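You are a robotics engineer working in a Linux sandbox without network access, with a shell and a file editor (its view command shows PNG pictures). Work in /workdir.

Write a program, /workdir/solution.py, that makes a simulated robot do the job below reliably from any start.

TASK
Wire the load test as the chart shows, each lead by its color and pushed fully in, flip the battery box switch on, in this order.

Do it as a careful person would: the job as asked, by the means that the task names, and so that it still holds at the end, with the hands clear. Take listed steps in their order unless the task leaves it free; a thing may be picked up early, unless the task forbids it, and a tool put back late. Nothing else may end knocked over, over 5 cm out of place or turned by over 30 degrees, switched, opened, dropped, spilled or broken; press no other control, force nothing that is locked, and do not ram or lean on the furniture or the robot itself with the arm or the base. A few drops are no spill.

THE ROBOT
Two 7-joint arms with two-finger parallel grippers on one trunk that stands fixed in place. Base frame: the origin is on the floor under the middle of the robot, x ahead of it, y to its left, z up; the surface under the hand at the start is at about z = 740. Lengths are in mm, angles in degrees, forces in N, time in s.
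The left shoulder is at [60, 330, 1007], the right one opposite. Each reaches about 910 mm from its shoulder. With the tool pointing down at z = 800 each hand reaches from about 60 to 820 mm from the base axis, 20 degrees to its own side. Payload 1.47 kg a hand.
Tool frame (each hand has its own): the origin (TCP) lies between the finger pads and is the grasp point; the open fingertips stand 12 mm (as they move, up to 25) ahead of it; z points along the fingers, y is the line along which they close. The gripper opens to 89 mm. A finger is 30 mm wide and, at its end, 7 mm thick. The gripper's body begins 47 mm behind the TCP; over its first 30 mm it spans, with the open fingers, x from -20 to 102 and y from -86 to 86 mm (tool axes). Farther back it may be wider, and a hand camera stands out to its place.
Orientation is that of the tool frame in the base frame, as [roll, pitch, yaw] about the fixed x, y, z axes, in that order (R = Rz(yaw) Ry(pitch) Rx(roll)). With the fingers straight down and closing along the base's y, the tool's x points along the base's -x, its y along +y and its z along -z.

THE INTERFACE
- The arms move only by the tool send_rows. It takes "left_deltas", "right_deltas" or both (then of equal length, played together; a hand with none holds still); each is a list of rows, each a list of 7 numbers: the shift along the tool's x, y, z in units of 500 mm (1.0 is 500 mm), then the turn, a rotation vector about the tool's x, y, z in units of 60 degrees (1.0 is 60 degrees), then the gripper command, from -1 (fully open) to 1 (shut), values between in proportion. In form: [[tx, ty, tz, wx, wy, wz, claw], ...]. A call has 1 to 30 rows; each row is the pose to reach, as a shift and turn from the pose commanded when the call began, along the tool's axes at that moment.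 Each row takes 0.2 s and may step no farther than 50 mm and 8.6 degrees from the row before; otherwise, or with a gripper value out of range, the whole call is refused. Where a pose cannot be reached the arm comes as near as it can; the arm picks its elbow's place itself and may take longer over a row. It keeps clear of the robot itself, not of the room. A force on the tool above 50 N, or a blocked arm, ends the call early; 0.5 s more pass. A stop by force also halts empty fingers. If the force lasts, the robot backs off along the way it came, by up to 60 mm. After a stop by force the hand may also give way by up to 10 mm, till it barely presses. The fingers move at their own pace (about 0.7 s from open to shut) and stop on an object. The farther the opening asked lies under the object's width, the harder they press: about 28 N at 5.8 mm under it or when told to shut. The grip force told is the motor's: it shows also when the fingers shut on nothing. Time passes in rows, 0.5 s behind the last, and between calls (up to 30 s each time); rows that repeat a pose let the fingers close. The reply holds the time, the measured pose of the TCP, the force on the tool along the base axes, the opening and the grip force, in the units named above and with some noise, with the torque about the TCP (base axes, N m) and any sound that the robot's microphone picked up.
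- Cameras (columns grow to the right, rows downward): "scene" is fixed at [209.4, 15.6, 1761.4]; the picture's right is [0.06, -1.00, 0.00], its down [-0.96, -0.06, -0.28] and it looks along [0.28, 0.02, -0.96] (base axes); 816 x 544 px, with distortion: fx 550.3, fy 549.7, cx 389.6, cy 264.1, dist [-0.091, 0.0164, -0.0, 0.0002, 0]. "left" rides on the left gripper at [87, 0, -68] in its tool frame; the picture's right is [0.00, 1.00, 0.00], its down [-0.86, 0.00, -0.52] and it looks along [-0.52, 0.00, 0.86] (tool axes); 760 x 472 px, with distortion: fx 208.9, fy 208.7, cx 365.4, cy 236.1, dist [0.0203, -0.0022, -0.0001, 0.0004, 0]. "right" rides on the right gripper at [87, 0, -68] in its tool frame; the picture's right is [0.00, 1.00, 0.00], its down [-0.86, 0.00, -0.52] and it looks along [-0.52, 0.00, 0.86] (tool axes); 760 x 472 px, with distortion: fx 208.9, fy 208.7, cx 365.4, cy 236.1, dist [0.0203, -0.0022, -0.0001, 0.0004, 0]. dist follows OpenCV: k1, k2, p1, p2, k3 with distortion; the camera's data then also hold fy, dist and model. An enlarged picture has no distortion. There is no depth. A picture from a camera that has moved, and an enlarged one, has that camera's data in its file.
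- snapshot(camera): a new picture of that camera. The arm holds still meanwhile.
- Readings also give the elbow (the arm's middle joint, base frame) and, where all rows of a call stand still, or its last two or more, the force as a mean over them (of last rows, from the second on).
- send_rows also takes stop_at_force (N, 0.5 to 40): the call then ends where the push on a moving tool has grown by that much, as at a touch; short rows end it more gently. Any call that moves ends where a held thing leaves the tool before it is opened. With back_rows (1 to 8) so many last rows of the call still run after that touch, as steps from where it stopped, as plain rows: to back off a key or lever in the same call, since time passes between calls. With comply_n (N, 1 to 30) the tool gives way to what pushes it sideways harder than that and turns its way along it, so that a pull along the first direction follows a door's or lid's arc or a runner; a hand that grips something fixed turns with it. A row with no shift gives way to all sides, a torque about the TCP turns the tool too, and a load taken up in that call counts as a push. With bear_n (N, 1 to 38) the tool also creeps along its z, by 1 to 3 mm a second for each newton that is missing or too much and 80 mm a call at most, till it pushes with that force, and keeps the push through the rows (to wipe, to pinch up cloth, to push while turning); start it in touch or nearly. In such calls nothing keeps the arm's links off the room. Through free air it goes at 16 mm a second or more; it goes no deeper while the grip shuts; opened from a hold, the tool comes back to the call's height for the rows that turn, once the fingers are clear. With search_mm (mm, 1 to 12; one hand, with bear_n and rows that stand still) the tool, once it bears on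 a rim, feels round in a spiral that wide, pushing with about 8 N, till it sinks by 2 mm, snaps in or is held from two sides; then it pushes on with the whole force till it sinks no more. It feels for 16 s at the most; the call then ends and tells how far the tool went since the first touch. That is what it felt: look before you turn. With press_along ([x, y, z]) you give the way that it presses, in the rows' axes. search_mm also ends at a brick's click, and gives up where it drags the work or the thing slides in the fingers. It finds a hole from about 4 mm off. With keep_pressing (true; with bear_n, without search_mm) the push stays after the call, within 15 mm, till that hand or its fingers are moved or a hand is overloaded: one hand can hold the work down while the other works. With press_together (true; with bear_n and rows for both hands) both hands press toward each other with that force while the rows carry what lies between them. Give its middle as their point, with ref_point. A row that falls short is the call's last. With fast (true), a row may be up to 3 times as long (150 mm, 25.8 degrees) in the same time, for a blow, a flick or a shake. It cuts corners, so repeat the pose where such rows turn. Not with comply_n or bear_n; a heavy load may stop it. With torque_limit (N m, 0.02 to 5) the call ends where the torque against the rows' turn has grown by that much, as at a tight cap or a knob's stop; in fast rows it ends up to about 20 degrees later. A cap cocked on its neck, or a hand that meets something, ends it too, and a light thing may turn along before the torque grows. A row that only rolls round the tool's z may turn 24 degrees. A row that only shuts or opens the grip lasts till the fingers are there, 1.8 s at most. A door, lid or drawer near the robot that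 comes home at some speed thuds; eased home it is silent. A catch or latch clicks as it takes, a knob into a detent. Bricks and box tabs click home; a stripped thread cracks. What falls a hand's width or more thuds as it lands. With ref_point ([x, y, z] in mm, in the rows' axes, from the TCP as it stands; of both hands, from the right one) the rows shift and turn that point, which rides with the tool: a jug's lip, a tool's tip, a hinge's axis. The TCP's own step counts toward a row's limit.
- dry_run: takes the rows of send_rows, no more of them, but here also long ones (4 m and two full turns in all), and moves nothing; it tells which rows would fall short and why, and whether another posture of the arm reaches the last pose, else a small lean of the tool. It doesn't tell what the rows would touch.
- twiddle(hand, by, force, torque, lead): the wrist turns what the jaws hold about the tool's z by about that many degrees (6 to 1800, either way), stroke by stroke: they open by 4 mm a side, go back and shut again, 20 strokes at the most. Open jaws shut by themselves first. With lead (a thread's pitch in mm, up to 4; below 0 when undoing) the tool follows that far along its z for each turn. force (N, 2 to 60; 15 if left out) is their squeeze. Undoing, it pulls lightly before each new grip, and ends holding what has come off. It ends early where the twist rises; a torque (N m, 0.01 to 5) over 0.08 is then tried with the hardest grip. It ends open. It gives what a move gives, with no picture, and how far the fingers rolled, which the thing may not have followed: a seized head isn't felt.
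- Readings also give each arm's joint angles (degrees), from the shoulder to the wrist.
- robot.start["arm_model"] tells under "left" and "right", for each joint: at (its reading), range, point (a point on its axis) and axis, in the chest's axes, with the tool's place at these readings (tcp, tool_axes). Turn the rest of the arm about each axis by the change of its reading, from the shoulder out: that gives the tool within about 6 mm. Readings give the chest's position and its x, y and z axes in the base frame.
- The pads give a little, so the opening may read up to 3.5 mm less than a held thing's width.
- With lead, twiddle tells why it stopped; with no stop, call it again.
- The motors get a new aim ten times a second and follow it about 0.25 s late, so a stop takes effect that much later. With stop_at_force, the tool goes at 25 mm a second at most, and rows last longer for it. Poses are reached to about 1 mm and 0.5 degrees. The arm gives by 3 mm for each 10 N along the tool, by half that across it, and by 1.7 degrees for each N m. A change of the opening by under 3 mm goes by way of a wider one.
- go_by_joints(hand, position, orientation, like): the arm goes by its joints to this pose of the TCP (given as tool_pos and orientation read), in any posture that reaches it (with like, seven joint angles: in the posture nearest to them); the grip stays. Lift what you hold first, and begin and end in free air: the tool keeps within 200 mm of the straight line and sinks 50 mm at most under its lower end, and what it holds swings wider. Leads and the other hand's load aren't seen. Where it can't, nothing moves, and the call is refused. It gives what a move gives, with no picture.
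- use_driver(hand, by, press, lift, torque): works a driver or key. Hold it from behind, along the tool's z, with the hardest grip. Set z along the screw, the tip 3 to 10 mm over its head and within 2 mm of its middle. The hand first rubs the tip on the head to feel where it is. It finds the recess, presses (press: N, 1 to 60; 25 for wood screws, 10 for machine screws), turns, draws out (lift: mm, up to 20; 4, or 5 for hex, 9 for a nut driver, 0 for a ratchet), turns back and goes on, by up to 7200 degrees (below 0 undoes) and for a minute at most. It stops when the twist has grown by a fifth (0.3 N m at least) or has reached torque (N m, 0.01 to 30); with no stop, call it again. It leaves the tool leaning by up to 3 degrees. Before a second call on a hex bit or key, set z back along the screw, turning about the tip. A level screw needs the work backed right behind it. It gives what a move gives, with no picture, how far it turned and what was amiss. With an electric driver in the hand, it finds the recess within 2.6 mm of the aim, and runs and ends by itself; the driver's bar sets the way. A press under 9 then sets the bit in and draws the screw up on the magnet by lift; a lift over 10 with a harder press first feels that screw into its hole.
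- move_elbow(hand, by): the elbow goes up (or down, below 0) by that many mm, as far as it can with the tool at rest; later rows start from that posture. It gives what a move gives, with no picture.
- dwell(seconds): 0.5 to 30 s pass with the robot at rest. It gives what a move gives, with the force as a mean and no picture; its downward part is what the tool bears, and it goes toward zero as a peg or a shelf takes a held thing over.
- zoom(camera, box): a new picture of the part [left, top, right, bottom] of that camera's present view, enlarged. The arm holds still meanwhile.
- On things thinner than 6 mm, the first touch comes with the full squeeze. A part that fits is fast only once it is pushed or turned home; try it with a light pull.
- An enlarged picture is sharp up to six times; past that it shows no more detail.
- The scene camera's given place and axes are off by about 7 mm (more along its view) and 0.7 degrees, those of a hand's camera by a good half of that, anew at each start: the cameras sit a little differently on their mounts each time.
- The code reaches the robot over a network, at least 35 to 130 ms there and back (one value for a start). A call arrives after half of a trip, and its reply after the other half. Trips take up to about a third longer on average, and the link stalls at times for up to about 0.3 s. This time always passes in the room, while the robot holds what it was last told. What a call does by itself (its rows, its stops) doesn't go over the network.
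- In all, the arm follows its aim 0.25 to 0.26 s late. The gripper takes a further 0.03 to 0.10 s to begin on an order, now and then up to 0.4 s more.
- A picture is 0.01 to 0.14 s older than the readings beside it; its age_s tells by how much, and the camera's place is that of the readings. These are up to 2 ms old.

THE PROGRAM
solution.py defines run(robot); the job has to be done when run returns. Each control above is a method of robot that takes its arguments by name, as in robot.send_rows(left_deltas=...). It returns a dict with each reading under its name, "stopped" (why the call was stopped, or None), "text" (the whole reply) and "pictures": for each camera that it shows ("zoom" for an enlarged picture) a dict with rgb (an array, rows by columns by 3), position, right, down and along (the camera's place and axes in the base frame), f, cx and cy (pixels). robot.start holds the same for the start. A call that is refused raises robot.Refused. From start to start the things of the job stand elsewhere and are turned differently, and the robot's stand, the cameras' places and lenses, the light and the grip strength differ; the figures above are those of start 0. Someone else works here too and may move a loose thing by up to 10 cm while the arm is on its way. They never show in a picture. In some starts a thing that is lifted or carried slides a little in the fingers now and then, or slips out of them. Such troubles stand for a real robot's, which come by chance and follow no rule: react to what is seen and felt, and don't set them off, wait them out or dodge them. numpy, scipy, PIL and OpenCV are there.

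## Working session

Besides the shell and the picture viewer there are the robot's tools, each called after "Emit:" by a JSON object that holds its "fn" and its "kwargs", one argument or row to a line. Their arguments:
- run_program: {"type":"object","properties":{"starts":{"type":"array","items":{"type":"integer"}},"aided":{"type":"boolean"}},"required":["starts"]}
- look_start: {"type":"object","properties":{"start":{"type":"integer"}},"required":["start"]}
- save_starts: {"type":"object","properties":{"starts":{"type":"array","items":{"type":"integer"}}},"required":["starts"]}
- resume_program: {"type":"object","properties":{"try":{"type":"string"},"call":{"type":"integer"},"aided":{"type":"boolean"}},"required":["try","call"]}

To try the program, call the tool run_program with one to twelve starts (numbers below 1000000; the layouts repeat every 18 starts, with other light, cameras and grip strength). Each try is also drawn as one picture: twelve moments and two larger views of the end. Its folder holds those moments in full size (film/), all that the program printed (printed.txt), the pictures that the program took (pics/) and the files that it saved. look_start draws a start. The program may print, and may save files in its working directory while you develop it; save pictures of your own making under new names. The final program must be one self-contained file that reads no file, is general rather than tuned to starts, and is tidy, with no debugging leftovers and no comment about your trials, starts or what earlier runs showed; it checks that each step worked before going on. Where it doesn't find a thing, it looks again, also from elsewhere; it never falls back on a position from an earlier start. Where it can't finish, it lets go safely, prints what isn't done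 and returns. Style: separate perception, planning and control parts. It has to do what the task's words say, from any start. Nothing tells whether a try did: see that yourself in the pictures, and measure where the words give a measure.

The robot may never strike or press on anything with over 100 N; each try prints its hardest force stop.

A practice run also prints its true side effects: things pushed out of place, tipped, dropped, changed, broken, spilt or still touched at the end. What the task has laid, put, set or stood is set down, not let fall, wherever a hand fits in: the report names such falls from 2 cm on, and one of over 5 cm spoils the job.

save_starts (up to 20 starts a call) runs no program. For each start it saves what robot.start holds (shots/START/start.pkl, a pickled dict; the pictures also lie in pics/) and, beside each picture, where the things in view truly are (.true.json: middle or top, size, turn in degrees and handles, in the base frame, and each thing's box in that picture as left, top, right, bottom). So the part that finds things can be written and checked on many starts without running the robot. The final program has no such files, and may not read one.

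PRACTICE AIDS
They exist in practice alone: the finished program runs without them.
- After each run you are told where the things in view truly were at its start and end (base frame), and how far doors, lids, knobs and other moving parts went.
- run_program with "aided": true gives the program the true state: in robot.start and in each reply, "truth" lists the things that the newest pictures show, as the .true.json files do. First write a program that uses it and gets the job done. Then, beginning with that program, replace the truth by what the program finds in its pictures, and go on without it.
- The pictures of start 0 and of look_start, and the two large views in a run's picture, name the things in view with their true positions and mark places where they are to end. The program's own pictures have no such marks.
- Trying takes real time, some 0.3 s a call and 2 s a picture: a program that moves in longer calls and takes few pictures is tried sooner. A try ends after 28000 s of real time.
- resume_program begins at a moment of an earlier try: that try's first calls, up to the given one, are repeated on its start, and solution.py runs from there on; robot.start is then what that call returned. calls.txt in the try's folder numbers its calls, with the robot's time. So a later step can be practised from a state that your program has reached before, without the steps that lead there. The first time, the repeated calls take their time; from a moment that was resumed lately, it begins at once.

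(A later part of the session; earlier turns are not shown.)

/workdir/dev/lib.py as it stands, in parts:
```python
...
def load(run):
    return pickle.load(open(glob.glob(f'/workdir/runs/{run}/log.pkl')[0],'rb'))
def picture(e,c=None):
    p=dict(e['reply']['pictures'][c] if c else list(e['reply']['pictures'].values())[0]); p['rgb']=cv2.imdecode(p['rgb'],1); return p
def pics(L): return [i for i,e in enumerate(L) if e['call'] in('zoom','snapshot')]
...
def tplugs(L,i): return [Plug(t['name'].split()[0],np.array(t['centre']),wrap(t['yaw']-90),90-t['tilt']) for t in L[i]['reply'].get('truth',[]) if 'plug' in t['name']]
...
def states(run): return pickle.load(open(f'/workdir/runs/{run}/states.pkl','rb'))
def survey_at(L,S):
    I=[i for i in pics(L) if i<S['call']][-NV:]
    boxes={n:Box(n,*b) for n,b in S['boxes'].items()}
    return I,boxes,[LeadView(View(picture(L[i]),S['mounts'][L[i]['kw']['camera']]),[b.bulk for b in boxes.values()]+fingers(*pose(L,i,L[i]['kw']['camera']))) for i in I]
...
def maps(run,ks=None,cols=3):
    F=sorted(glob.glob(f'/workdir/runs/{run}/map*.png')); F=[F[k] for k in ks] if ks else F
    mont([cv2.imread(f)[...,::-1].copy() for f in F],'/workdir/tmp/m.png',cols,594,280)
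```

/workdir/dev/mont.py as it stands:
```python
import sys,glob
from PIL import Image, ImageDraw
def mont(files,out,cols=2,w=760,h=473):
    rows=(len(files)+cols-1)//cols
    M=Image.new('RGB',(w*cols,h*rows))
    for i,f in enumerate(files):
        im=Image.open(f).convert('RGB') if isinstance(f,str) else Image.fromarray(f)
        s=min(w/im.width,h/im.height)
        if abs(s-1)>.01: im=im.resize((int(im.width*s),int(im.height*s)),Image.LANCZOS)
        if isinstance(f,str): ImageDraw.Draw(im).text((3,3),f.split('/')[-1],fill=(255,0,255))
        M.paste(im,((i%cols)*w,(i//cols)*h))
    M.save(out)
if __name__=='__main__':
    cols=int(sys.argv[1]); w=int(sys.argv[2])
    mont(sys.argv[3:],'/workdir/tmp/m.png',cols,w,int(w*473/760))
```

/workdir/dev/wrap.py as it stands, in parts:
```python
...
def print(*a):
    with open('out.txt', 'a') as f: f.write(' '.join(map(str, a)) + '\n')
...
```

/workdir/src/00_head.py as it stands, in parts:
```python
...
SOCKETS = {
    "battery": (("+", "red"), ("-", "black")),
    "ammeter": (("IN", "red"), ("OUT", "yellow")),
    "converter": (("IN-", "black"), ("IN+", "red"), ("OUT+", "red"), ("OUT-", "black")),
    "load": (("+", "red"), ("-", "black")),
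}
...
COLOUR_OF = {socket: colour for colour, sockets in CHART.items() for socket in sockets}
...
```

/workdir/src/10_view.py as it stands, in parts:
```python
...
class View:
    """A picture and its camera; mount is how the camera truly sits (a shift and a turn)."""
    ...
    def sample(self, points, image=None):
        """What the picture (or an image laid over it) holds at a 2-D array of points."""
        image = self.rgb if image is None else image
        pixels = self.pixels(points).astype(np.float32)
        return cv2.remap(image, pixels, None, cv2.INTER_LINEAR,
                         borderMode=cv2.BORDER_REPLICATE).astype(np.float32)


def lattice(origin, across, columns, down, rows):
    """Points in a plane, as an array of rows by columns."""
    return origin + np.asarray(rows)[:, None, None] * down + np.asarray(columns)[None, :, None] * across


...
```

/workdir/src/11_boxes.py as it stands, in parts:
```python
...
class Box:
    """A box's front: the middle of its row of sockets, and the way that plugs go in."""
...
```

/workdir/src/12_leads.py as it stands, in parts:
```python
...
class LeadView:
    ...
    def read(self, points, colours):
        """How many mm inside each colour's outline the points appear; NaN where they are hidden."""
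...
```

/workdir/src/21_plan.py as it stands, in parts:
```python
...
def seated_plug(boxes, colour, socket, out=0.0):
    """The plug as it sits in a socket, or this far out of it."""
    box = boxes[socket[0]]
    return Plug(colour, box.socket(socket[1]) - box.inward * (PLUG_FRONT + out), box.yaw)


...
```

View /workdir/start0/pics/000_scene.png

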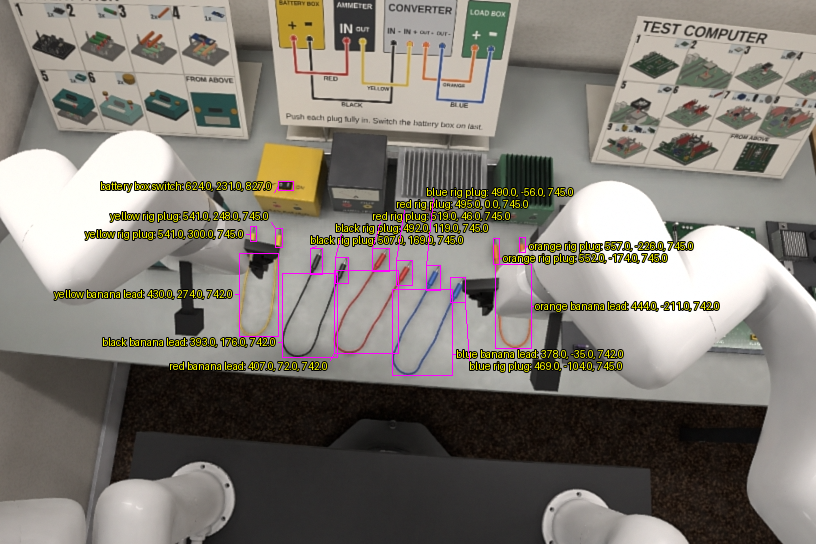

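```bash
cd /workdir && grep -v '   box' runs/009_start18/out.txt | grep -E '^(==|loose|[a-z]+ lead)' | cut -c1-420 | head -70; python -c "
exec(open('dev/lib.py').read())
maps('009_start18',[0,2,4,6,8,10,12,14,16,18,20,21])"
```

```text
loose [('red', [-90.0, 32.0, 7.0], -26, 0, 0.88), ('red', [-113.0, -14.0, 7.0], -26, -1, 0.84), ('black', [-69.0, 426.0, 67.0], 85, 2, 0.68), ('yellow', [-67.0, 233.0, 6.0], 0, 1, 0.84), ('yellow', [-67.0, 285.0, 6.0], 0, 0, 0.81), ('orange', [-56.0, -187.0, 6.0], 6, 0, 0.93), ('orange', [-51.0, -239.0, 6.0], 5, -2, 0.87), ('blue', [-139.0, -117.0, 8.0], -24, 0, 0.88), ('blue', [-118.0, -70.0, 7.0], -24, 0, 0.87)]
== 0 call 44 t 59.1 [('red', 'black', 'yellow', 'orange', 'blue')] ('left', 'yellow', None, -8.0, 18.0, array([-106.,    0.,    0.]), 18.0)
loose [('red', [-113.0, -14.0, 7.0], -27, 0, 0.95), ('red', [-90.0, 32.0, 7.0], -27, 0, 0.92), ('black', [-72.0, 410.0, 71.0], -92, 0, 0.63), ('yellow', [-165.0, 219.0, 7.0], -29, 0, 0.86), ('yellow', [-81.0, 284.0, 7.0], -15, -1, 0.83), ('orange', [-57.0, -187.0, 6.0], 5, 0, 0.93), ('orange', [-51.0, -239.0, 5.0], 5, -2, 0.93), ('blue', [-139.0, -117.0, 7.0], -24, 0, 0.9), ('blue', [-118.0, -70.0, 7.0], -24, 0, 0.9)
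== 1 call 71 t 107.9 [('red', 'black', 'yellow', 'orange', 'blue')] ('left', 'yellow', None, -8.0, 18.0, array([-9., 16.,  0.]), 18.0)
loose [('red', [-90.0, 32.0, 7.0], -27, 0, 0.89), ('red', [-113.0, -14.0, 7.0], -27, -1, 0.85), ('yellow', [-83.0, 284.0, 7.0], -17, -3, 0.78), ('yellow', [-167.0, 222.0, 8.0], -28, 1, 0.76), ('orange', [-51.0, -239.0, 6.0], 6, -1, 0.93), ('orange', [-56.0, -187.0, 6.0], 5, -1, 0.91), ('blue', [-139.0, -117.0, 7.0], -23, 0, 0.84), ('blue', [-118.0, -69.0, 7.0], -24, 0, 0.84)]
== 2 call 98 t 153.8 [('red', 'yellow', 'orange', 'blue')] ('left', 'yellow', None, -8.0, 18.0, array([-15.,   8.,   0.]), 18.0)
loose [('red', [-113.0, -14.0, 7.0], -27, -1, 0.94), ('red', [-90.0, 32.0, 7.0], -26, 0, 0.9), ('black', [-69.0, 425.0, 67.0], 85, -1, 0.62), ('yellow', [-86.0, 284.0, 7.0], -18, -1, 0.91), ('yellow', [-176.0, 219.0, 8.0], -31, 0, 0.88), ('orange', [-52.0, -239.0, 6.0], 6, -1, 0.92), ('orange', [-57.0, -187.0, 6.0], 6, 0, 0.88), ('blue', [-118.0, -70.0, 7.0], -24, 0, 0.86), ('blue', [-139.0, -117.0, 7.0], -24, -1, 0.
== 3 call 124 t 199.0 [('red', 'black', 'yellow', 'orange', 'blue')] ('left', 'yellow', None, -8.0, 18.0, array([-5.,  8.,  0.]), 18.0)
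loose [('red', [-90.0, 32.0, 7.0], -27, 0, 0.92), ('red', [-113.0, -14.0, 7.0], -26, 0, 0.88), ('yellow', [-177.0, 216.0, 8.0], -31, 0, 0.92), ('yellow', [-87.0, 285.0, 7.0], -18, -1, 0.91), ('orange', [-57.0, -187.0, 6.0], 6, 0, 0.9), ('orange', [-51.0, -239.0, 5.0], 5, -2, 0.85), ('blue', [-139.0, -117.0, 7.0], -24, 0, 0.89), ('blue', [-118.0, -70.0, 7.0], -24, 0, 0.88)]
== 4 call 151 t 244.4 [('red', 'yellow', 'orange', 'blue')] ('left', 'red', ('battery', '+'), -8.0, 18.0, array([ 70., 206.,  36.]), 42.0)
loose [('red', [-119.0, -3.0, 7.0], -67, 1, 0.79), ('yellow', [-87.0, 285.0, 7.0], -19, 3, 0.92), ('yellow', [-177.0, 216.0, 8.0], -31, 1, 0.9), ('orange', [-57.0, -187.0, 6.0], 5, 0, 0.94), ('orange', [-51.0, -239.0, 6.0], 5, -2, 0.93), ('blue', [-139.0, -117.0, 7.0], -24, 0, 0.93), ('blue', [-118.0, -70.0, 7.0], -24, 0, 0.93)]
== 5 call 185 t 309.3 [('red', 'yellow', 'orange', 'blue')] ('right', 'red', ('ammeter', 'IN'), -8.0, 18.0, array([110., 106.,  36.]), 42.0)
loose [('black', [-72.0, 410.0, 71.0], -93, 4, 0.68), ('yellow', [-87.0, 285.0, 6.0], -18, 0, 0.9), ('yellow', [-177.0, 216.0, 8.0], -31, 0, 0.89), ('orange', [-56.0, -187.0, 6.0], 6, 0, 0.81), ('orange', [-50.0, -239.0, 5.0], 5, 0, 0.8), ('blue', [-118.0, -69.0, 7.0], -24, 0, 0.81), ('blue', [-138.0, -117.0, 7.0], -24, 0, 0.78)]
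== 6 call 219 t 371.9 [('orange', 'black', 'yellow', 'blue')] ('right', 'blue', None, -8.0, 18.0, array([-59.,   0.,   0.]), 18.0)
loose [('yellow', [-177.0, 216.0, 7.0], -31, 0, 0.99), ('yellow', [-87.0, 285.0, 7.0], -19, 2, 0.94), ('orange', [-57.0, -187.0, 7.0], 5, 0, 0.96), ('orange', [-51.0, -239.0, 7.0], 6, 0, 0.95), ('blue', [-120.0, -69.0, 8.0], -20, 0, 0.93), ('blue', [-190.0, -126.0, 7.0], -22, 0, 0.9)]
== 7 call 246 t 418.6 [('orange', 'yellow', 'blue')] ('right', 'blue', None, -8.0, 18.0, array([-15.,   0.,   0.]), 18.0)
loose [('black', [-69.0, 426.0, 66.0], 86, 0, 0.63), ('yellow', [-87.0, 285.0, 7.0], -18, -2, 0.89), ('yellow', [-177.0, 216.0, 7.0], -31, 1, 0.85), ('orange', [-56.0, -187.0, 6.0], 5, -1, 0.91), ('orange', [-51.0, -239.0, 6.0], 5, 0, 0.89), ('blue', [-121.0, -69.0, 7.0], -20, 0, 0.87), ('blue', [-202.0, -134.0, 6.0], -28, -2, 0.83)]
== 8 call 273 t 463.6 [('orange', 'black', 'yellow', 'blue')] ('right', 'orange', ('converter', 'OUT+'), -8.0, 18.0, array([48., 96., 36.]), 42.0)
loose [('black', [-73.0, 409.0, 72.0], -94, 3, 0.65), ('yellow', [-177.0, 216.0, 8.0], -31, 0, 0.87), ('yellow', [-88.0, 285.0, 8.0], -18, -2, 0.81), ('orange', [-50.0, -240.0, 6.0], -30, 0, 0.8), ('blue', [-121.0, -69.0, 7.0], -20, 0, 0.9)]
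== 9 call 307 t 522.4 [('orange', 'black', 'yellow', 'blue')] ('right', 'orange', ('load', '+'), -8.0, 18.0, array([42., 29., 36.]), 42.0)
loose [('black', [-73.0, 410.0, 71.0], -93, 3, 0.65), ('yellow', [-177.0, 216.0, 8.0], -31, 1, 0.93), ('yellow', [-87.0, 284.0, 7.0], -19, 3, 0.87), ('blue', [-121.0, -69.0, 8.0], -20, 0, 0.93), ('blue', [-202.0, -135.0, 7.0], -29, 2, 0.88)]
== 10 call 340 t 577.4 [('blue', 'black', 'yellow')] ('right', 'blue', ('load', '-'), -8.0, 18.0, array([ 195., -113.,   36.]), 42.0)
loose [('black', [-70.0, 425.0, 68.0], 86, -1, 0.65), ('yellow', [-177.0, 216.0, 7.0], -31, 0, 0.96), ('yellow', [-87.0, 285.0, 6.0], -18, 0, 0.85), ('blue', [-117.0, -67.0, 6.0], 56, 0, 0.95)]
== 11 call 374 t 638.9 [('blue', 'black', 'yellow')] ('left', 'blue', ('converter', 'OUT-'), -8.0, 18.0, array([109., -64.,  36.]), 55.5)
loose [('black', [-116.0, 106.0, 6.0], -16, -1, 0.83), ('yellow', [-177.0, 216.0, 7.0], -31, 0, 0.9), ('yellow', [-87.0, 285.0, 6.0], -19, 1, 0.9)]
== 12 call 408 t 698.3 [('yellow', 'black')] ('left', 'yellow', ('converter', 'IN+'), -8.0, 18.0, array([ 169., -267.,   36.]), 48.5)
loose [('yellow', [-115.0, 228.0, 6.0], 71, -2, 0.98)]
== 13 call 442 t 765.2 [('yellow',)] ('right', 'yellow', None, -155.0, 11.0, array([ -34., -160.,    0.]), 8.0)
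loose [('yellow', [-158.0, 71.0, 6.0], 77, -4, 0.84)]
== 14 call 468 t 813.8 [('yellow',)] ('left', 'yellow', None, 7.0, 18.0, array([41.,  0.,  0.]), 13.5)
loose [('black', [-70.0, 426.0, 68.0], 86, 3, 0.67), ('yellow', [-123.0, 84.0, 7.0], 44, -3, 0.92)]
== 15 call 495 t 860.0 [('yellow', 'black')] ('left', 'yellow', ('ammeter', 'OUT'), -14.0, 14.5, array([114., -20.,  36.]), 42.0)
loose [('black', [-73.0, 410.0, 72.0], -93, 3, 0.68)]
== 16 call 536 t 926.7 [('black',)] None
loose [('black', [-72.0, 409.0, 71.0], -91, 0, 0.71)]
== 17 call 550 t 948.9 [('black',)] None
loose [('black', [-69.0, 426.0, 66.0], 84, -1, 0.77)]
== 18 call 566 t 973.8 [('black',)] ('left', 'black', None, -23.0, 18.0, array([-129.,    0.,  -61.]), 69.5)
black lead: the black plug is no longer where it was seen
loose [('black', [-70.0, 425.0, 68.0], 86, -2, 0.64)]
== 19 call 586 t 1007.9 [('black',)] None
loose [('black', [-73.0, 410.0, 72.0], -93, 2, 0.69)]
== 20 call 601 t 1032.5 [('black',)] None
loose []
== 21 call 616 t 1056.4 [] None
```

View /workdir/tmp/m.png

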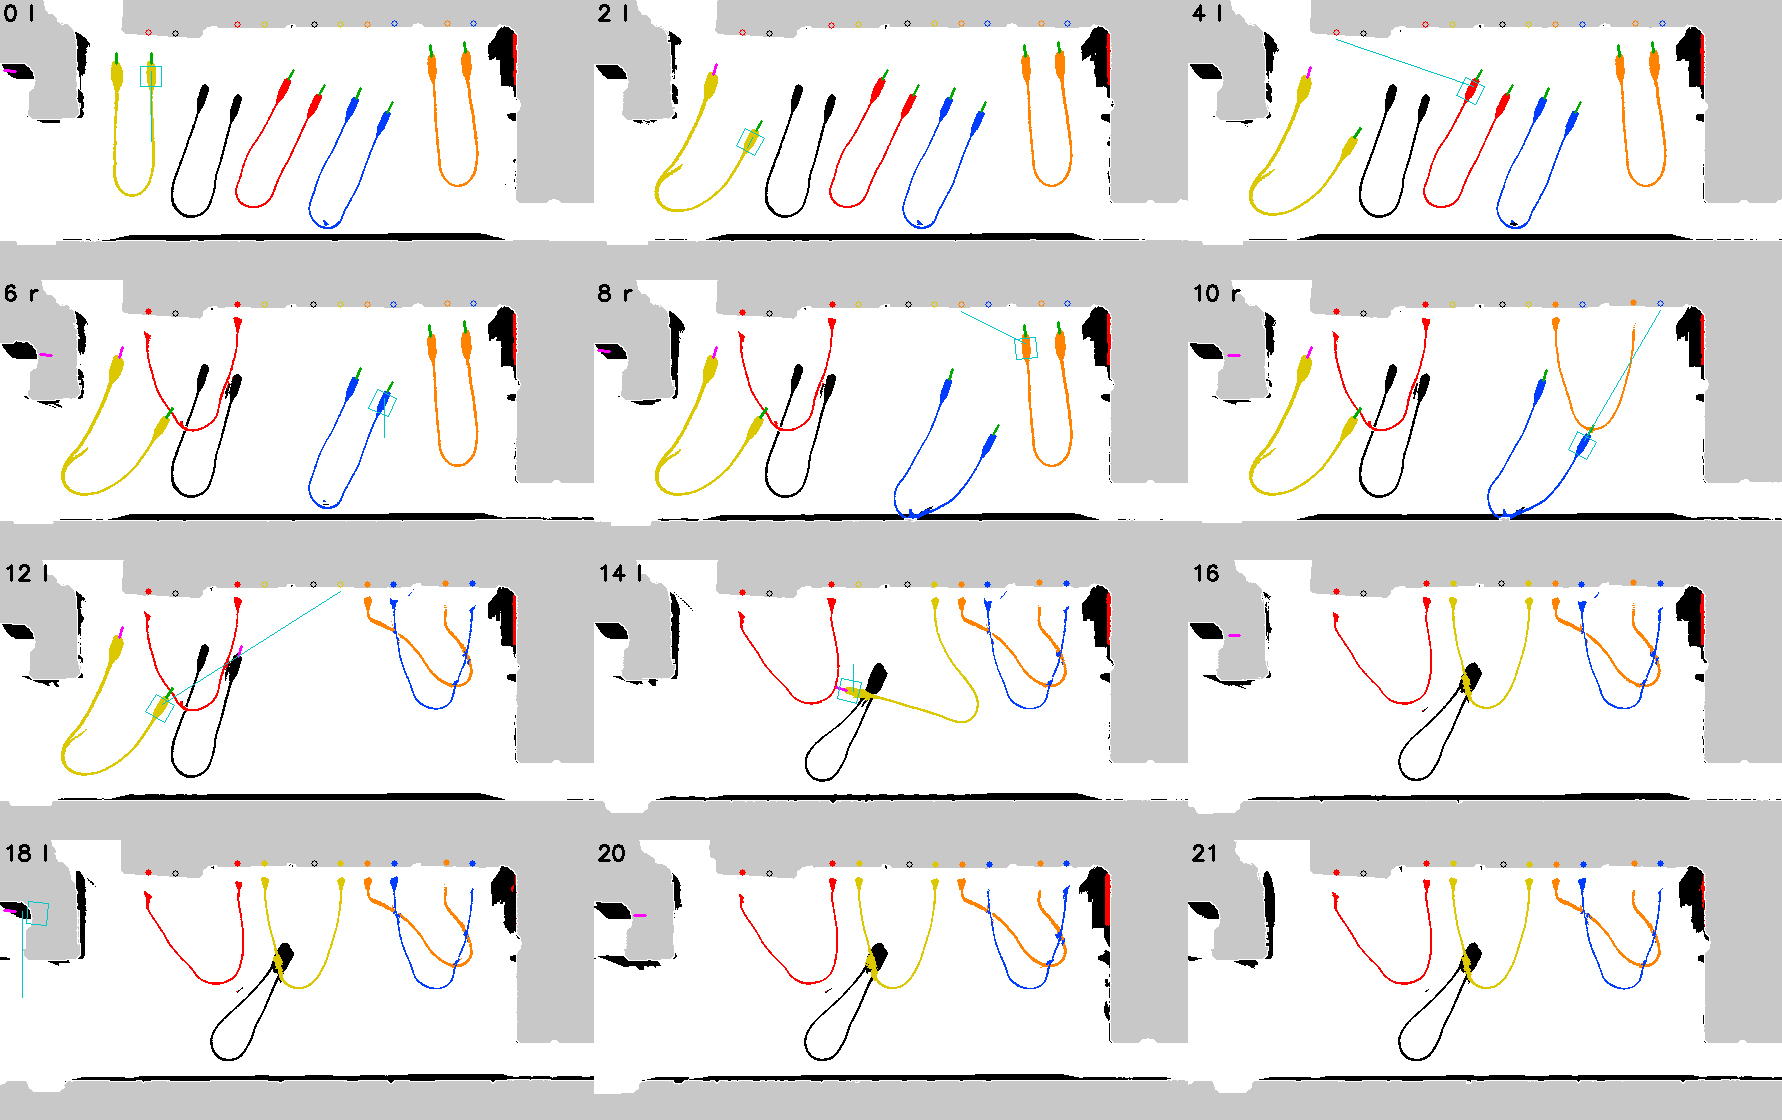

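View /workdir/runs/009_start18/film.png

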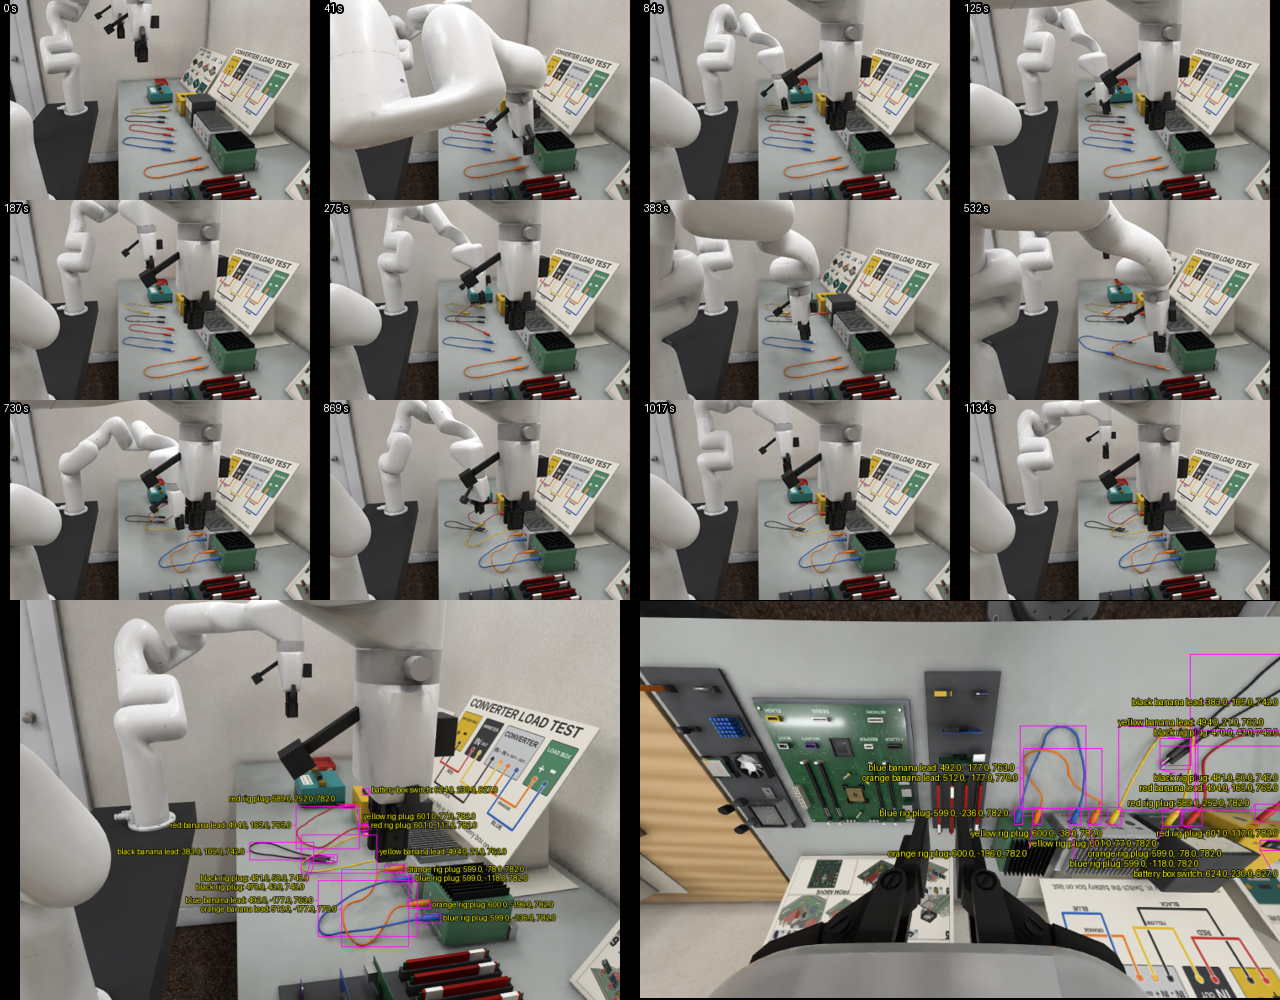

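```bash
cd /workdir && cat > tmp/a.py <<'E'
exec(open('dev/lib.py').read())
L=load('009_start18'); S=states('009_start18')
I,boxes,V=survey_at(L,S[0])
mont([v.view.rgb for v in V],'tmp/m.png',2,760,473)
E
python tmp/a.py
```

```text
(no output)
```

View /workdir/tmp/m.png

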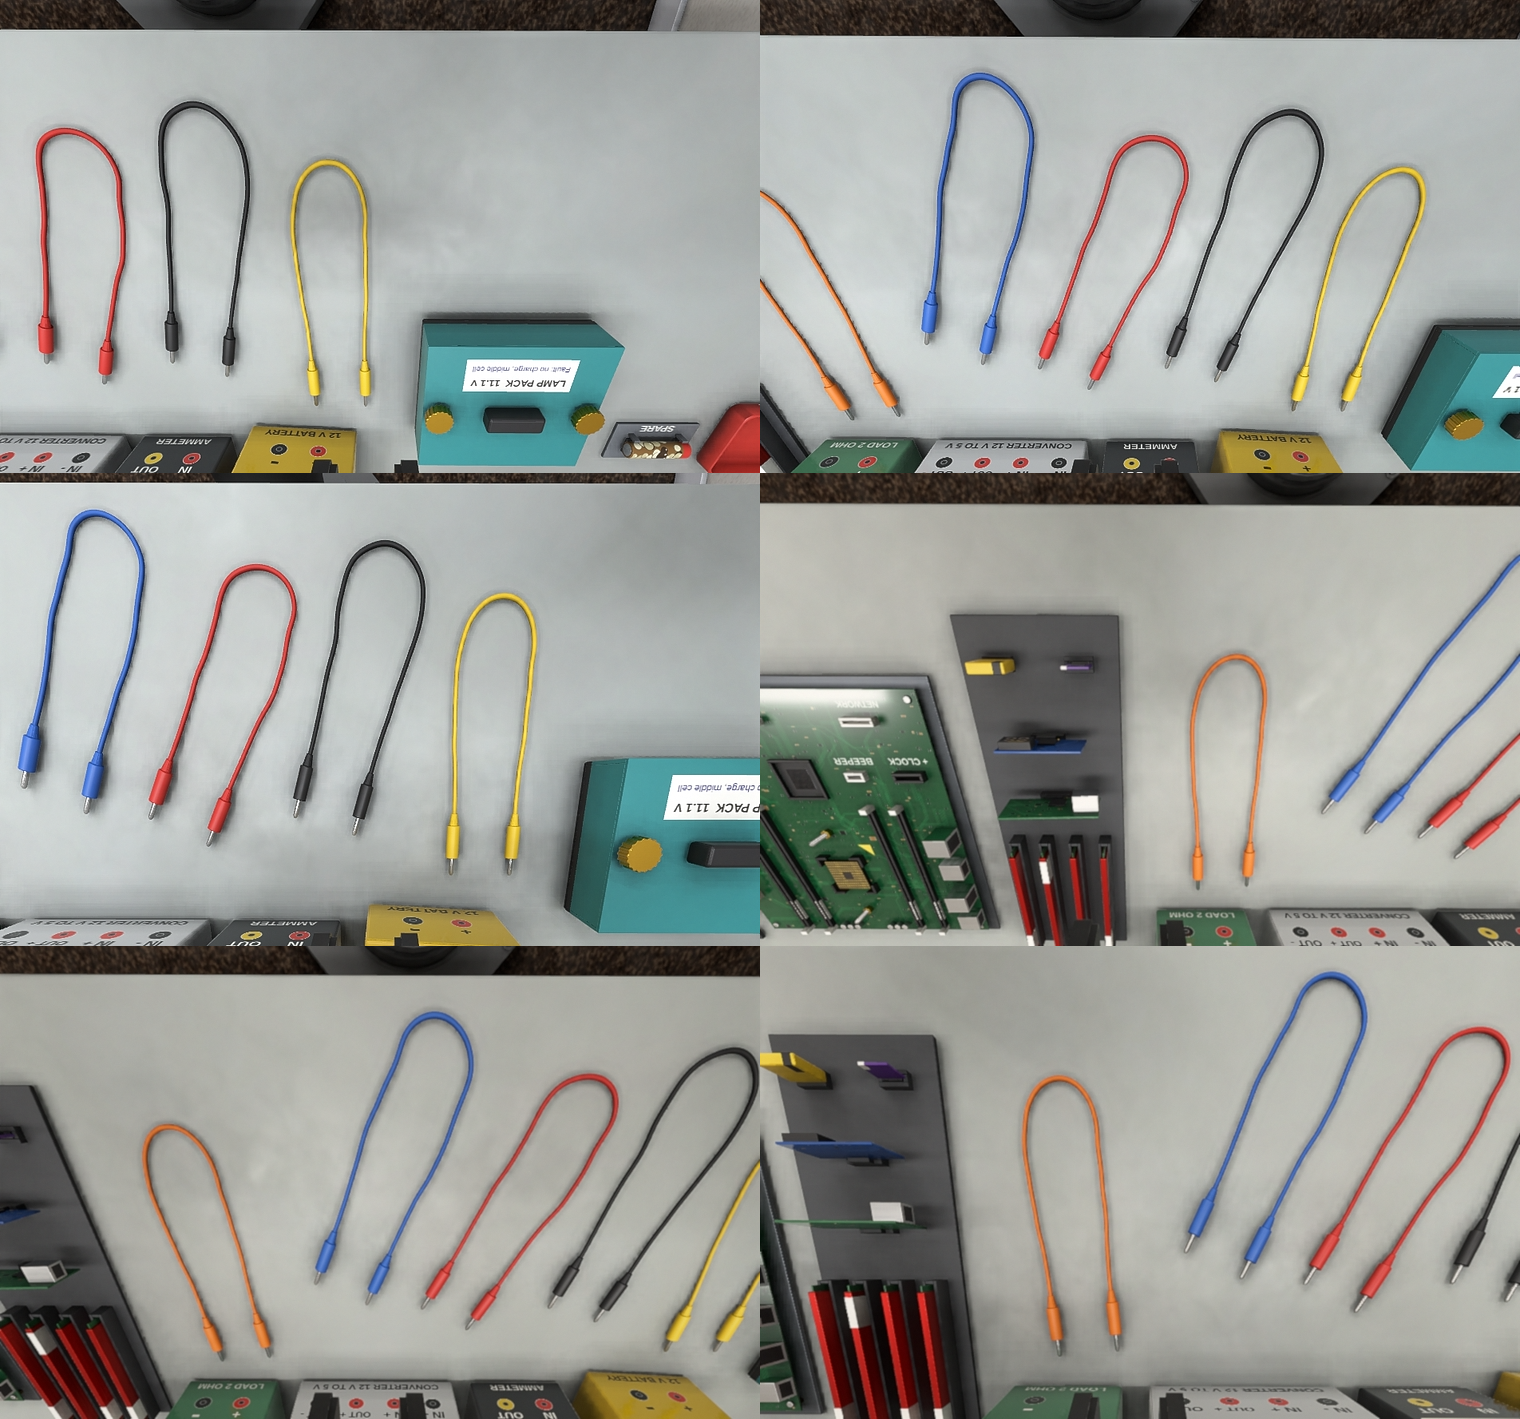

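```bash
cd /workdir && cat > tmp/a.py <<'E'
exec(open('dev/lib.py').read())
L=load('009_start18'); S=states('009_start18')
P=pics(L)[-7:]
mont([picture(L[i])['rgb'] for i in P[:6]],'tmp/m.png',2,760,473)
boxes={n:Box(n,*b) for n,b in S[-1]['boxes'].items()}
for i in P[:4]:
    print(i,L[i]['kw'],[(p.colour,p.centre.round(1).tolist(),round(p.yaw,1),round(p.pitch,1)) for p in tplugs(L,i)])
for s,c in COLOUR_OF.items(): print(s,seated_plug(boxes,c,s).centre)
print(L[P[0]]['reply']['text'][:600]); print(L[P[0]]['reply'].keys())
E
python tmp/a.py; tail -32 runs/009_start18/out.txt | cut -c1-200; grep -A8 'line up' runs/009_start18/out.txt | grep -E '^   ' | grep -v box | head -50
```

```text
632 {'camera': 'left', 'box': [300, 151, 427, 229]} [('black', [481.0, 50.0, 745.0], -33.0, 0), ('black', [470.0, 43.0, 745.0], -26.0, 0), ('red', [589.0, 252.0, 782.0], -3.0, 0), ('red', [601.0, 117.0, 782.0], 1.0, 0), ('yellow', [601.0, 77.0, 782.0], 1.0, 1), ('yellow', [600.0, -38.0, 782.0], 0.0, -1), ('orange', [599.0, -78.0, 782.0], 0.0, 0), ('orange', [600.0, -196.0, 782.0], -1.0, 0), ('blue', [599.0, -118.0, 782.0], 0.0, 0), ('blue', [599.0, -236.0, 782.0], -1.0, 0)]
634 {'camera': 'left', 'box': [295, 156, 422, 234]} [('black', [481.0, 50.0, 745.0], -33.0, 0), ('black', [470.0, 43.0, 745.0], -26.0, 0), ('red', [589.0, 252.0, 782.0], -3.0, 0), ('red', [601.0, 117.0, 782.0], 1.0, 0), ('yellow', [601.0, 77.0, 782.0], 1.0, 1), ('yellow', [600.0, -38.0, 782.0], 0.0, -1), ('orange', [599.0, -78.0, 782.0], 0.0, 0), ('orange', [600.0, -196.0, 782.0], -1.0, 0), ('blue', [599.0, -118.0, 782.0], 0.0, 0), ('blue', [599.0, -236.0, 782.0], -1.0, 0)]
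637 {'camera': 'right', 'box': [278, 134, 448, 240]} [('black', [481.0, 50.0, 745.0], -33.0, 0), ('black', [470.0, 43.0, 745.0], -26.0, 0), ('red', [589.0, 252.0, 782.0], -3.0, 0), ('red', [601.0, 117.0, 782.0], 1.0, 0), ('yellow', [601.0, 77.0, 782.0], 1.0, 1), ('yellow', [600.0, -38.0, 782.0], 0.0, -1), ('orange', [599.0, -78.0, 782.0], 0.0, 0), ('orange', [600.0, -196.0, 782.0], -1.0, 0), ('blue', [599.0, -118.0, 782.0], 0.0, 0), ('blue', [599.0, -236.0, 782.0], -1.0, 0)]
639 {'camera': 'right', 'box': [298, 147, 424, 226]} [('black', [481.0, 50.0, 745.0], -33.0, 0), ('black', [470.0, 43.0, 745.0], -26.0, 0), ('red', [589.0, 252.0, 782.0], -3.0, 0), ('red', [601.0, 117.0, 782.0], 1.0, 0), ('yellow', [601.0, 77.0, 782.0], 1.0, 1), ('yellow', [600.0, -38.0, 782.0], 0.0, -1), ('orange', [599.0, -78.0, 782.0], 0.0, 0), ('orange', [600.0, -196.0, 782.0], -1.0, 0), ('blue', [599.0, -118.0, 782.0], 0.0, 0), ('blue', [599.0, -236.0, 782.0], -1.0, 0)]
('battery', '+') [588.17 250.75 782.  ]
('ammeter', 'IN') [600.43 115.54 782.  ]
('battery', '-') [585.75 210.82 782.  ]
('converter', 'IN-') [599.13   0.67 782.  ]
('ammeter', 'OUT') [600.82  75.54 782.  ]
('converter', 'IN+') [599.18 -39.33 782.  ]
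('converter', 'OUT+') [599.24 -79.33 782.  ]
('load', '+') [ 601.72 -195.71  782.  ]
('converter', 'OUT-') [ 599.3  -119.33  782.  ]
('load', '-') [ 601.   -235.71  782.  ]
5.99 times; it has an f, cx and cy of its own
dict_keys(['stopped', 'text', '5.99 times; it has an f, cx and cy of its own', 'truth', 'pictures'])
   box load [ 612.42 -215.8   782.  ] -1.1 0.41
loose [('black', [-69.0, 426.0, 66.0], 84, -1, 0.77)]
== 18 call 566 t 973.8 [('black',)] ('left', 'black', None, -23.0, 18.0, array([-129.,    0.,  -61.]), 69.5)
   close [-2.22 -6.06 -0.01] 4.4 0.69
black lead: the black plug is no longer where it was seen
   box battery [598.   230.27 782.  ] -3.5 0.58
   box ammeter [611.57  95.46 782.  ] 0.9 0.56
   box converter [611.48 -57.8  782.  ] -0.0 0.51
   box load [ 612.17 -215.82  782.  ] -1.1 0.48
loose [('black', [-70.0, 425.0, 68.0], 86, -2, 0.64)]
== 19 call 586 t 1007.9 [('black',)] None
   box battery [597.96 230.08 782.  ] -3.5 0.6
   box ammeter [611.63  95.39 782.  ] 0.8 0.39
   box converter [610.29 -59.3  782.  ] -0.0 0.55
   box load [ 612.36 -215.91  782.  ] -1.0 0.41
loose [('black', [-73.0, 410.0, 72.0], -93, 2, 0.69)]
== 20 call 601 t 1032.5 [('black',)] None
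   box battery [597.94 230.12 782.  ] -3.5 0.53
   box ammeter [611.63  95.65 782.  ] 0.5 0.35
   box converter [610.21 -59.31 782.  ] 0.1 0.49
   box load [ 612.58 -216.36  782.  ] -0.9 0.32
loose []
== 21 call 616 t 1056.4 [] None
   box battery [597.84 230.3  782.  ] -3.5 0.58
   box ammeter [610.77  95.49 782.  ] 1.5 0.45
   box converter [611.05 -57.57 782.  ] 0.0 0.51
   box load [ 612.36 -215.48  782.  ] -1.2 0.49
rocker [624.03 229.49 827.  ] [622.79 228.77 827.  ]
press 1.5 stopped in row 16 (left hand): the force on the tool changed by as much as was asked; the commanded pose now lies on the row's line, as far along as the tool got 832.3000383817852 [ 0.3 -0.3
press 6 stopped in row 21 (left hand): the force on the tool changed by as much as was asked; the commanded pose now lies on the row's line, as far along as the tool got 828.3481391890557 [ 1.6 -0.8  
press 1.5 stopped in row 15 (left hand): the force on the tool changed by as much as was asked; the commanded pose now lies on the row's line, as far along as the tool got 828.4478321373467 [-0.2 -0.5
real 1721 cpu 168
   line up [-0.01 -0.15  0.  ] [0.03 0.45 0.45] 11.0
   a 12.3 [-0.75  0.23  1.12]
   b 0.5 [-3.75  0.71 -0.09] ['heard: snap'] 11.0
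   b 0.6 [-5.05 -0.14 -0.15] ['heard: snap'] 11.0
   b -0.1 [-8.05  0.57  0.92] ['heard: snap'] 11.0
   line up [ 1.4  -0.45  0.01] [-0.01  1.8   0.9 ] 10.9
   a 13.3 [-1.05  0.94 -0.31]
   b 1.3 [-2.83  2.88 -1.22] [] 10.9
   b 1.3 [-5.38  2.38 -1.54] [] 10.9
   b -0.4 [-6.83  2.46 -1.64] ['heard: snap'] 10.9
   line up [0. 0. 0.] [0.   0.3  0.75] 10.8
   a 11.8 [-1.68 -1.87 -2.74]
   b 0.9 [-3.41 -0.32 -3.2 ] ['heard: snap'] 10.8
   b 0.8 [-4.22 -0.33 -4.43] ['heard: snap'] 10.8
   b 0.6 [-7.3  -1.48 -2.59] ['heard: snap'] 10.8
   line up [ 0.4  -0.45 -0.  ] [0.   0.   0.15] 10.7
   a 11.7 [-0.5  -0.65 -0.11]
   b 0.7 [-2.86 -0.53 -3.21] [] 10.7
   b 0.6 [-6.18 -0.45 -3.37] [] 10.7
   b -0.8 [-6.77  0.83 -3.29] ['heard: snap'] 10.7
   line up [ 0.39 -0.31  0.  ] [0.   0.   0.15] 10.7
   a 11.9 [-1.53  0.   -0.36]
   b 0.8 [-3.33  0.41 -1.84] ['heard: snap'] 10.7
   b 0.8 [-6.08  0.8  -1.14] ['heard: snap'] 10.7
   line up [ 0.4 -0.6 -0. ] [-0.   -1.35 -0.15] 11.0
   a 11.7 [-2.54 -0.62  0.2 ]
   b 0.9 [-5.05 -2.11 -0.45] ['heard: snap'] 11.0
   b 0.8 [-6.73 -1.27 -0.19] ['heard: snap'] 11.0
   line up [-0.4   0.15 -0.  ] [-0.   -1.5   0.15] 11.1
   a 11.8 [-1.56  2.1   1.49]
   b 3.6 [-6.15  1.83  0.87] [] 11.2
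   b 3.6 [-8.64  2.56  1.53] [] 11.0
   b 1.8 [-9.48  2.17  0.22] [] 11.0
   b -0.4 [-10.13   1.74   0.07] ['heard: snap'] 11.0
   line up [ 1.4  -0.44 -0.  ] [-0.    0.15  0.45] 10.8
   a 11.5 [-0.29  0.65 -0.71]
   b 3.3 [-5.23 -0.86 -2.24] [] 10.8
   b 3.3 [-5.77 -0.75 -2.02] [] 10.8
   b 3.3 [-8.47 -1.36 -2.24] [] 10.8
   b 3.1 [-11.57  -0.4   -2.  ] [] 10.8
   b 2.6 [-14.89   0.28  -0.69] [] 10.8
   b 2.1 [-17.78   0.92  -0.69] [] 10.8
   b 1.5 [-20.42   1.15   0.  ] [] 10.8
```

View /workdir/tmp/m.png

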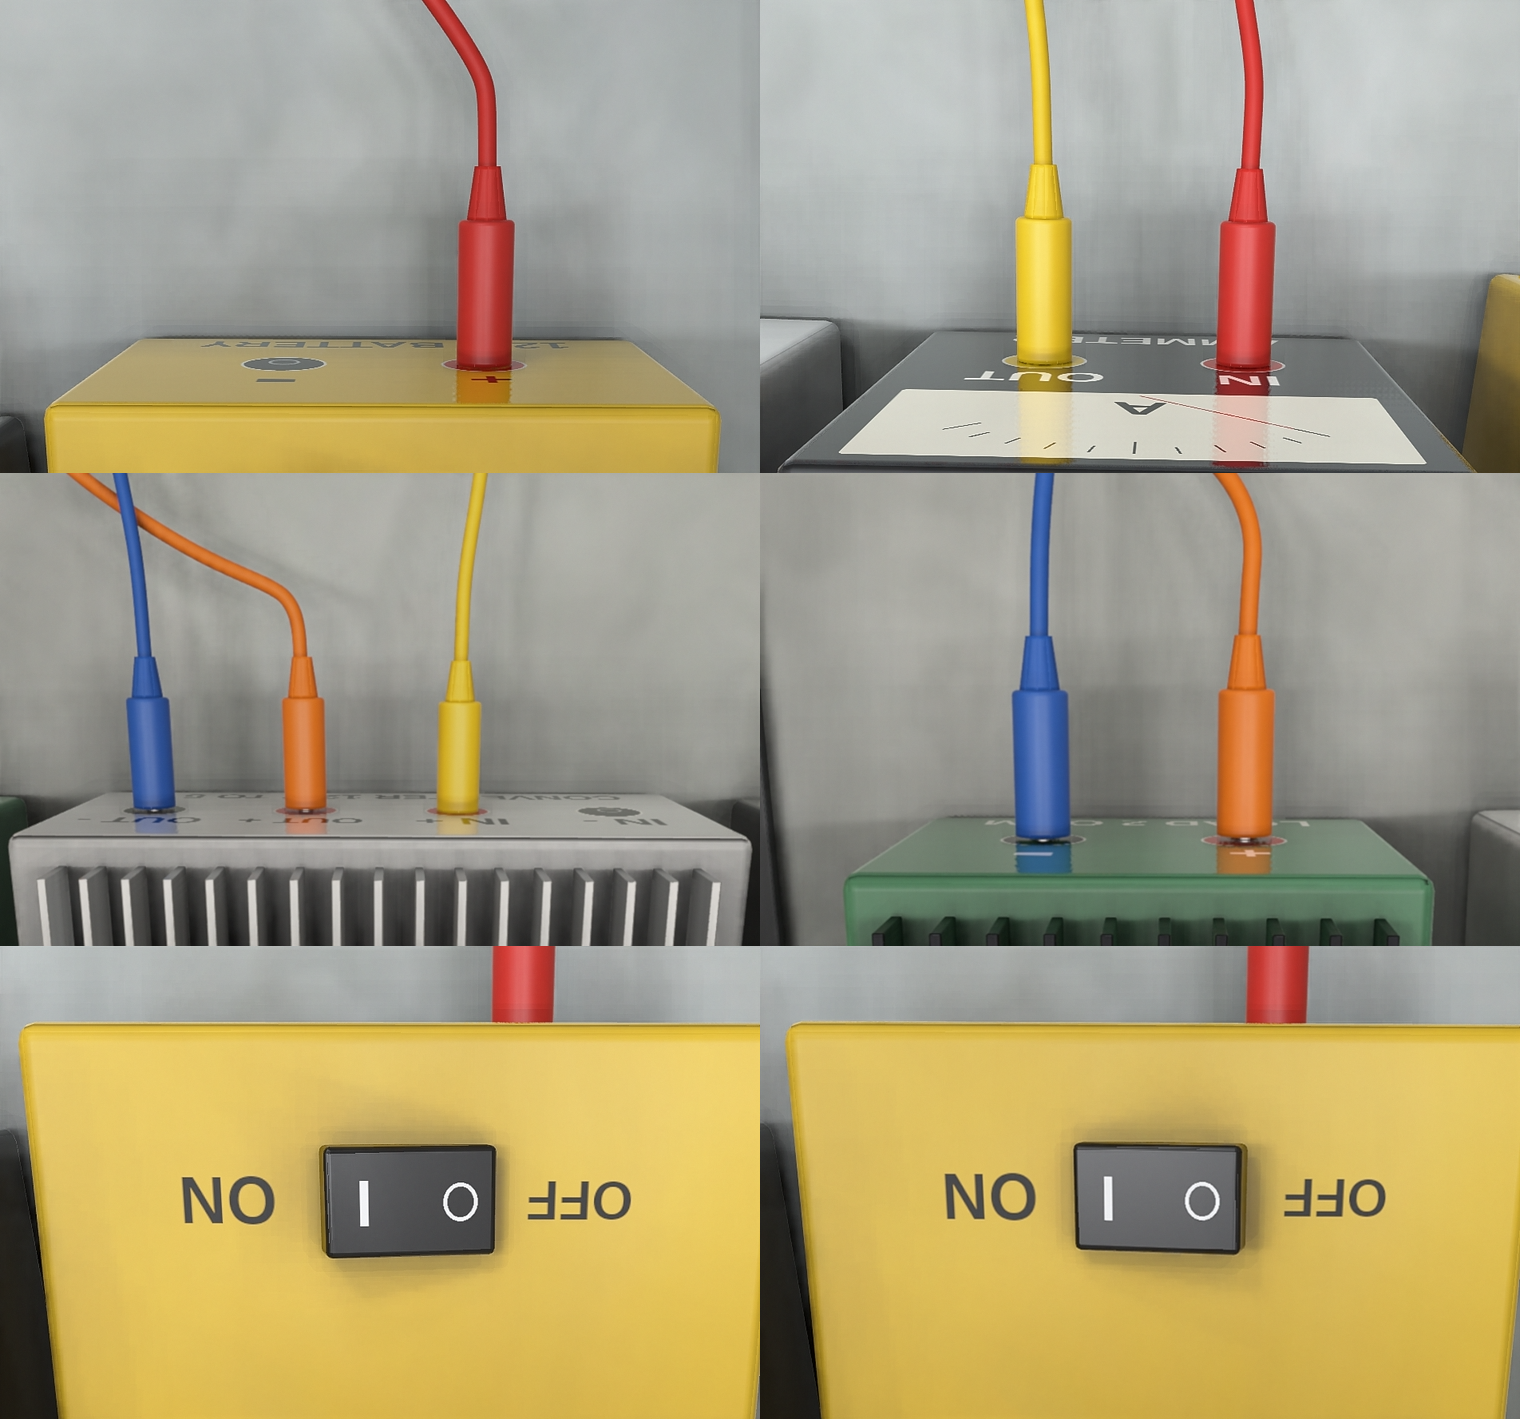

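```bash
cd /workdir && cat > tmp/a.py <<'E'
exec(open('dev/lib.py').read())
L=load('009_start18'); S=states('009_start18')
P=pics(L)[-7:]
boxes={n:Box(n,*b) for n,b in S[-1]['boxes'].items()}
out=[]
for i,(n,b) in zip(P,boxes.items()):
    v=View(picture(L[i]),S[-1]['mounts'][L[i]['kw']['camera']])
    for (lab,_),s in zip(SOCKETS[n],b.sockets):
        if COLOUR_OF[n,lab]=='black': continue
        out.append(np.uint8(v.sample(lattice(s,b.leftward,np.arange(-12,12,.06),b.inward,np.arange(-8,8,.06)))))
mont(out,'tmp/m.png',4,400,267)
print([ (t['name'],t) for t in L[P[0]]['reply']['truth']][:40:5])
E
python tmp/a.py; cat runs/009_start18/printed.txt | head -30
```

```text
[('black banana lead', {'name': 'black banana lead', 'centre': [383.0, 105.0, 742.0], 'corners': [[319.0, 121.0, 742.0], [448.0, 53.0, 745.0], [460.0, 64.0, 745.0], [337.0, 156.0, 742.0]], 'top_z': 745.0}), ('red rig plug', {'name': 'red rig plug', 'centre': [601.0, 117.0, 782.0], 'size': [11.0, 11.0, 54.0], 'yaw': 91.0, 'tilt': 90, 'foot_top_z': [776.0, 788.0]}), ('orange rig plug', {'name': 'orange rig plug', 'centre': [599.0, -78.0, 782.0], 'size': [11.0, 11.0, 54.0], 'yaw': 90.0, 'tilt': 90, 'foot_top_z': [776.0, 788.0]}), ('battery box switch', {'name': 'battery box switch', 'centre': [624.0, 231.0, 827.0], 'handles': [[623.0, 223.0, 833.0]], 'moves': 'turns', 'axis': [1.0, -0.06, 0.0], 'pivot': [624.0, 230.0, 825.0], 'now': -12.0, 'shut_open': [-12.0, 12.0]})]
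```

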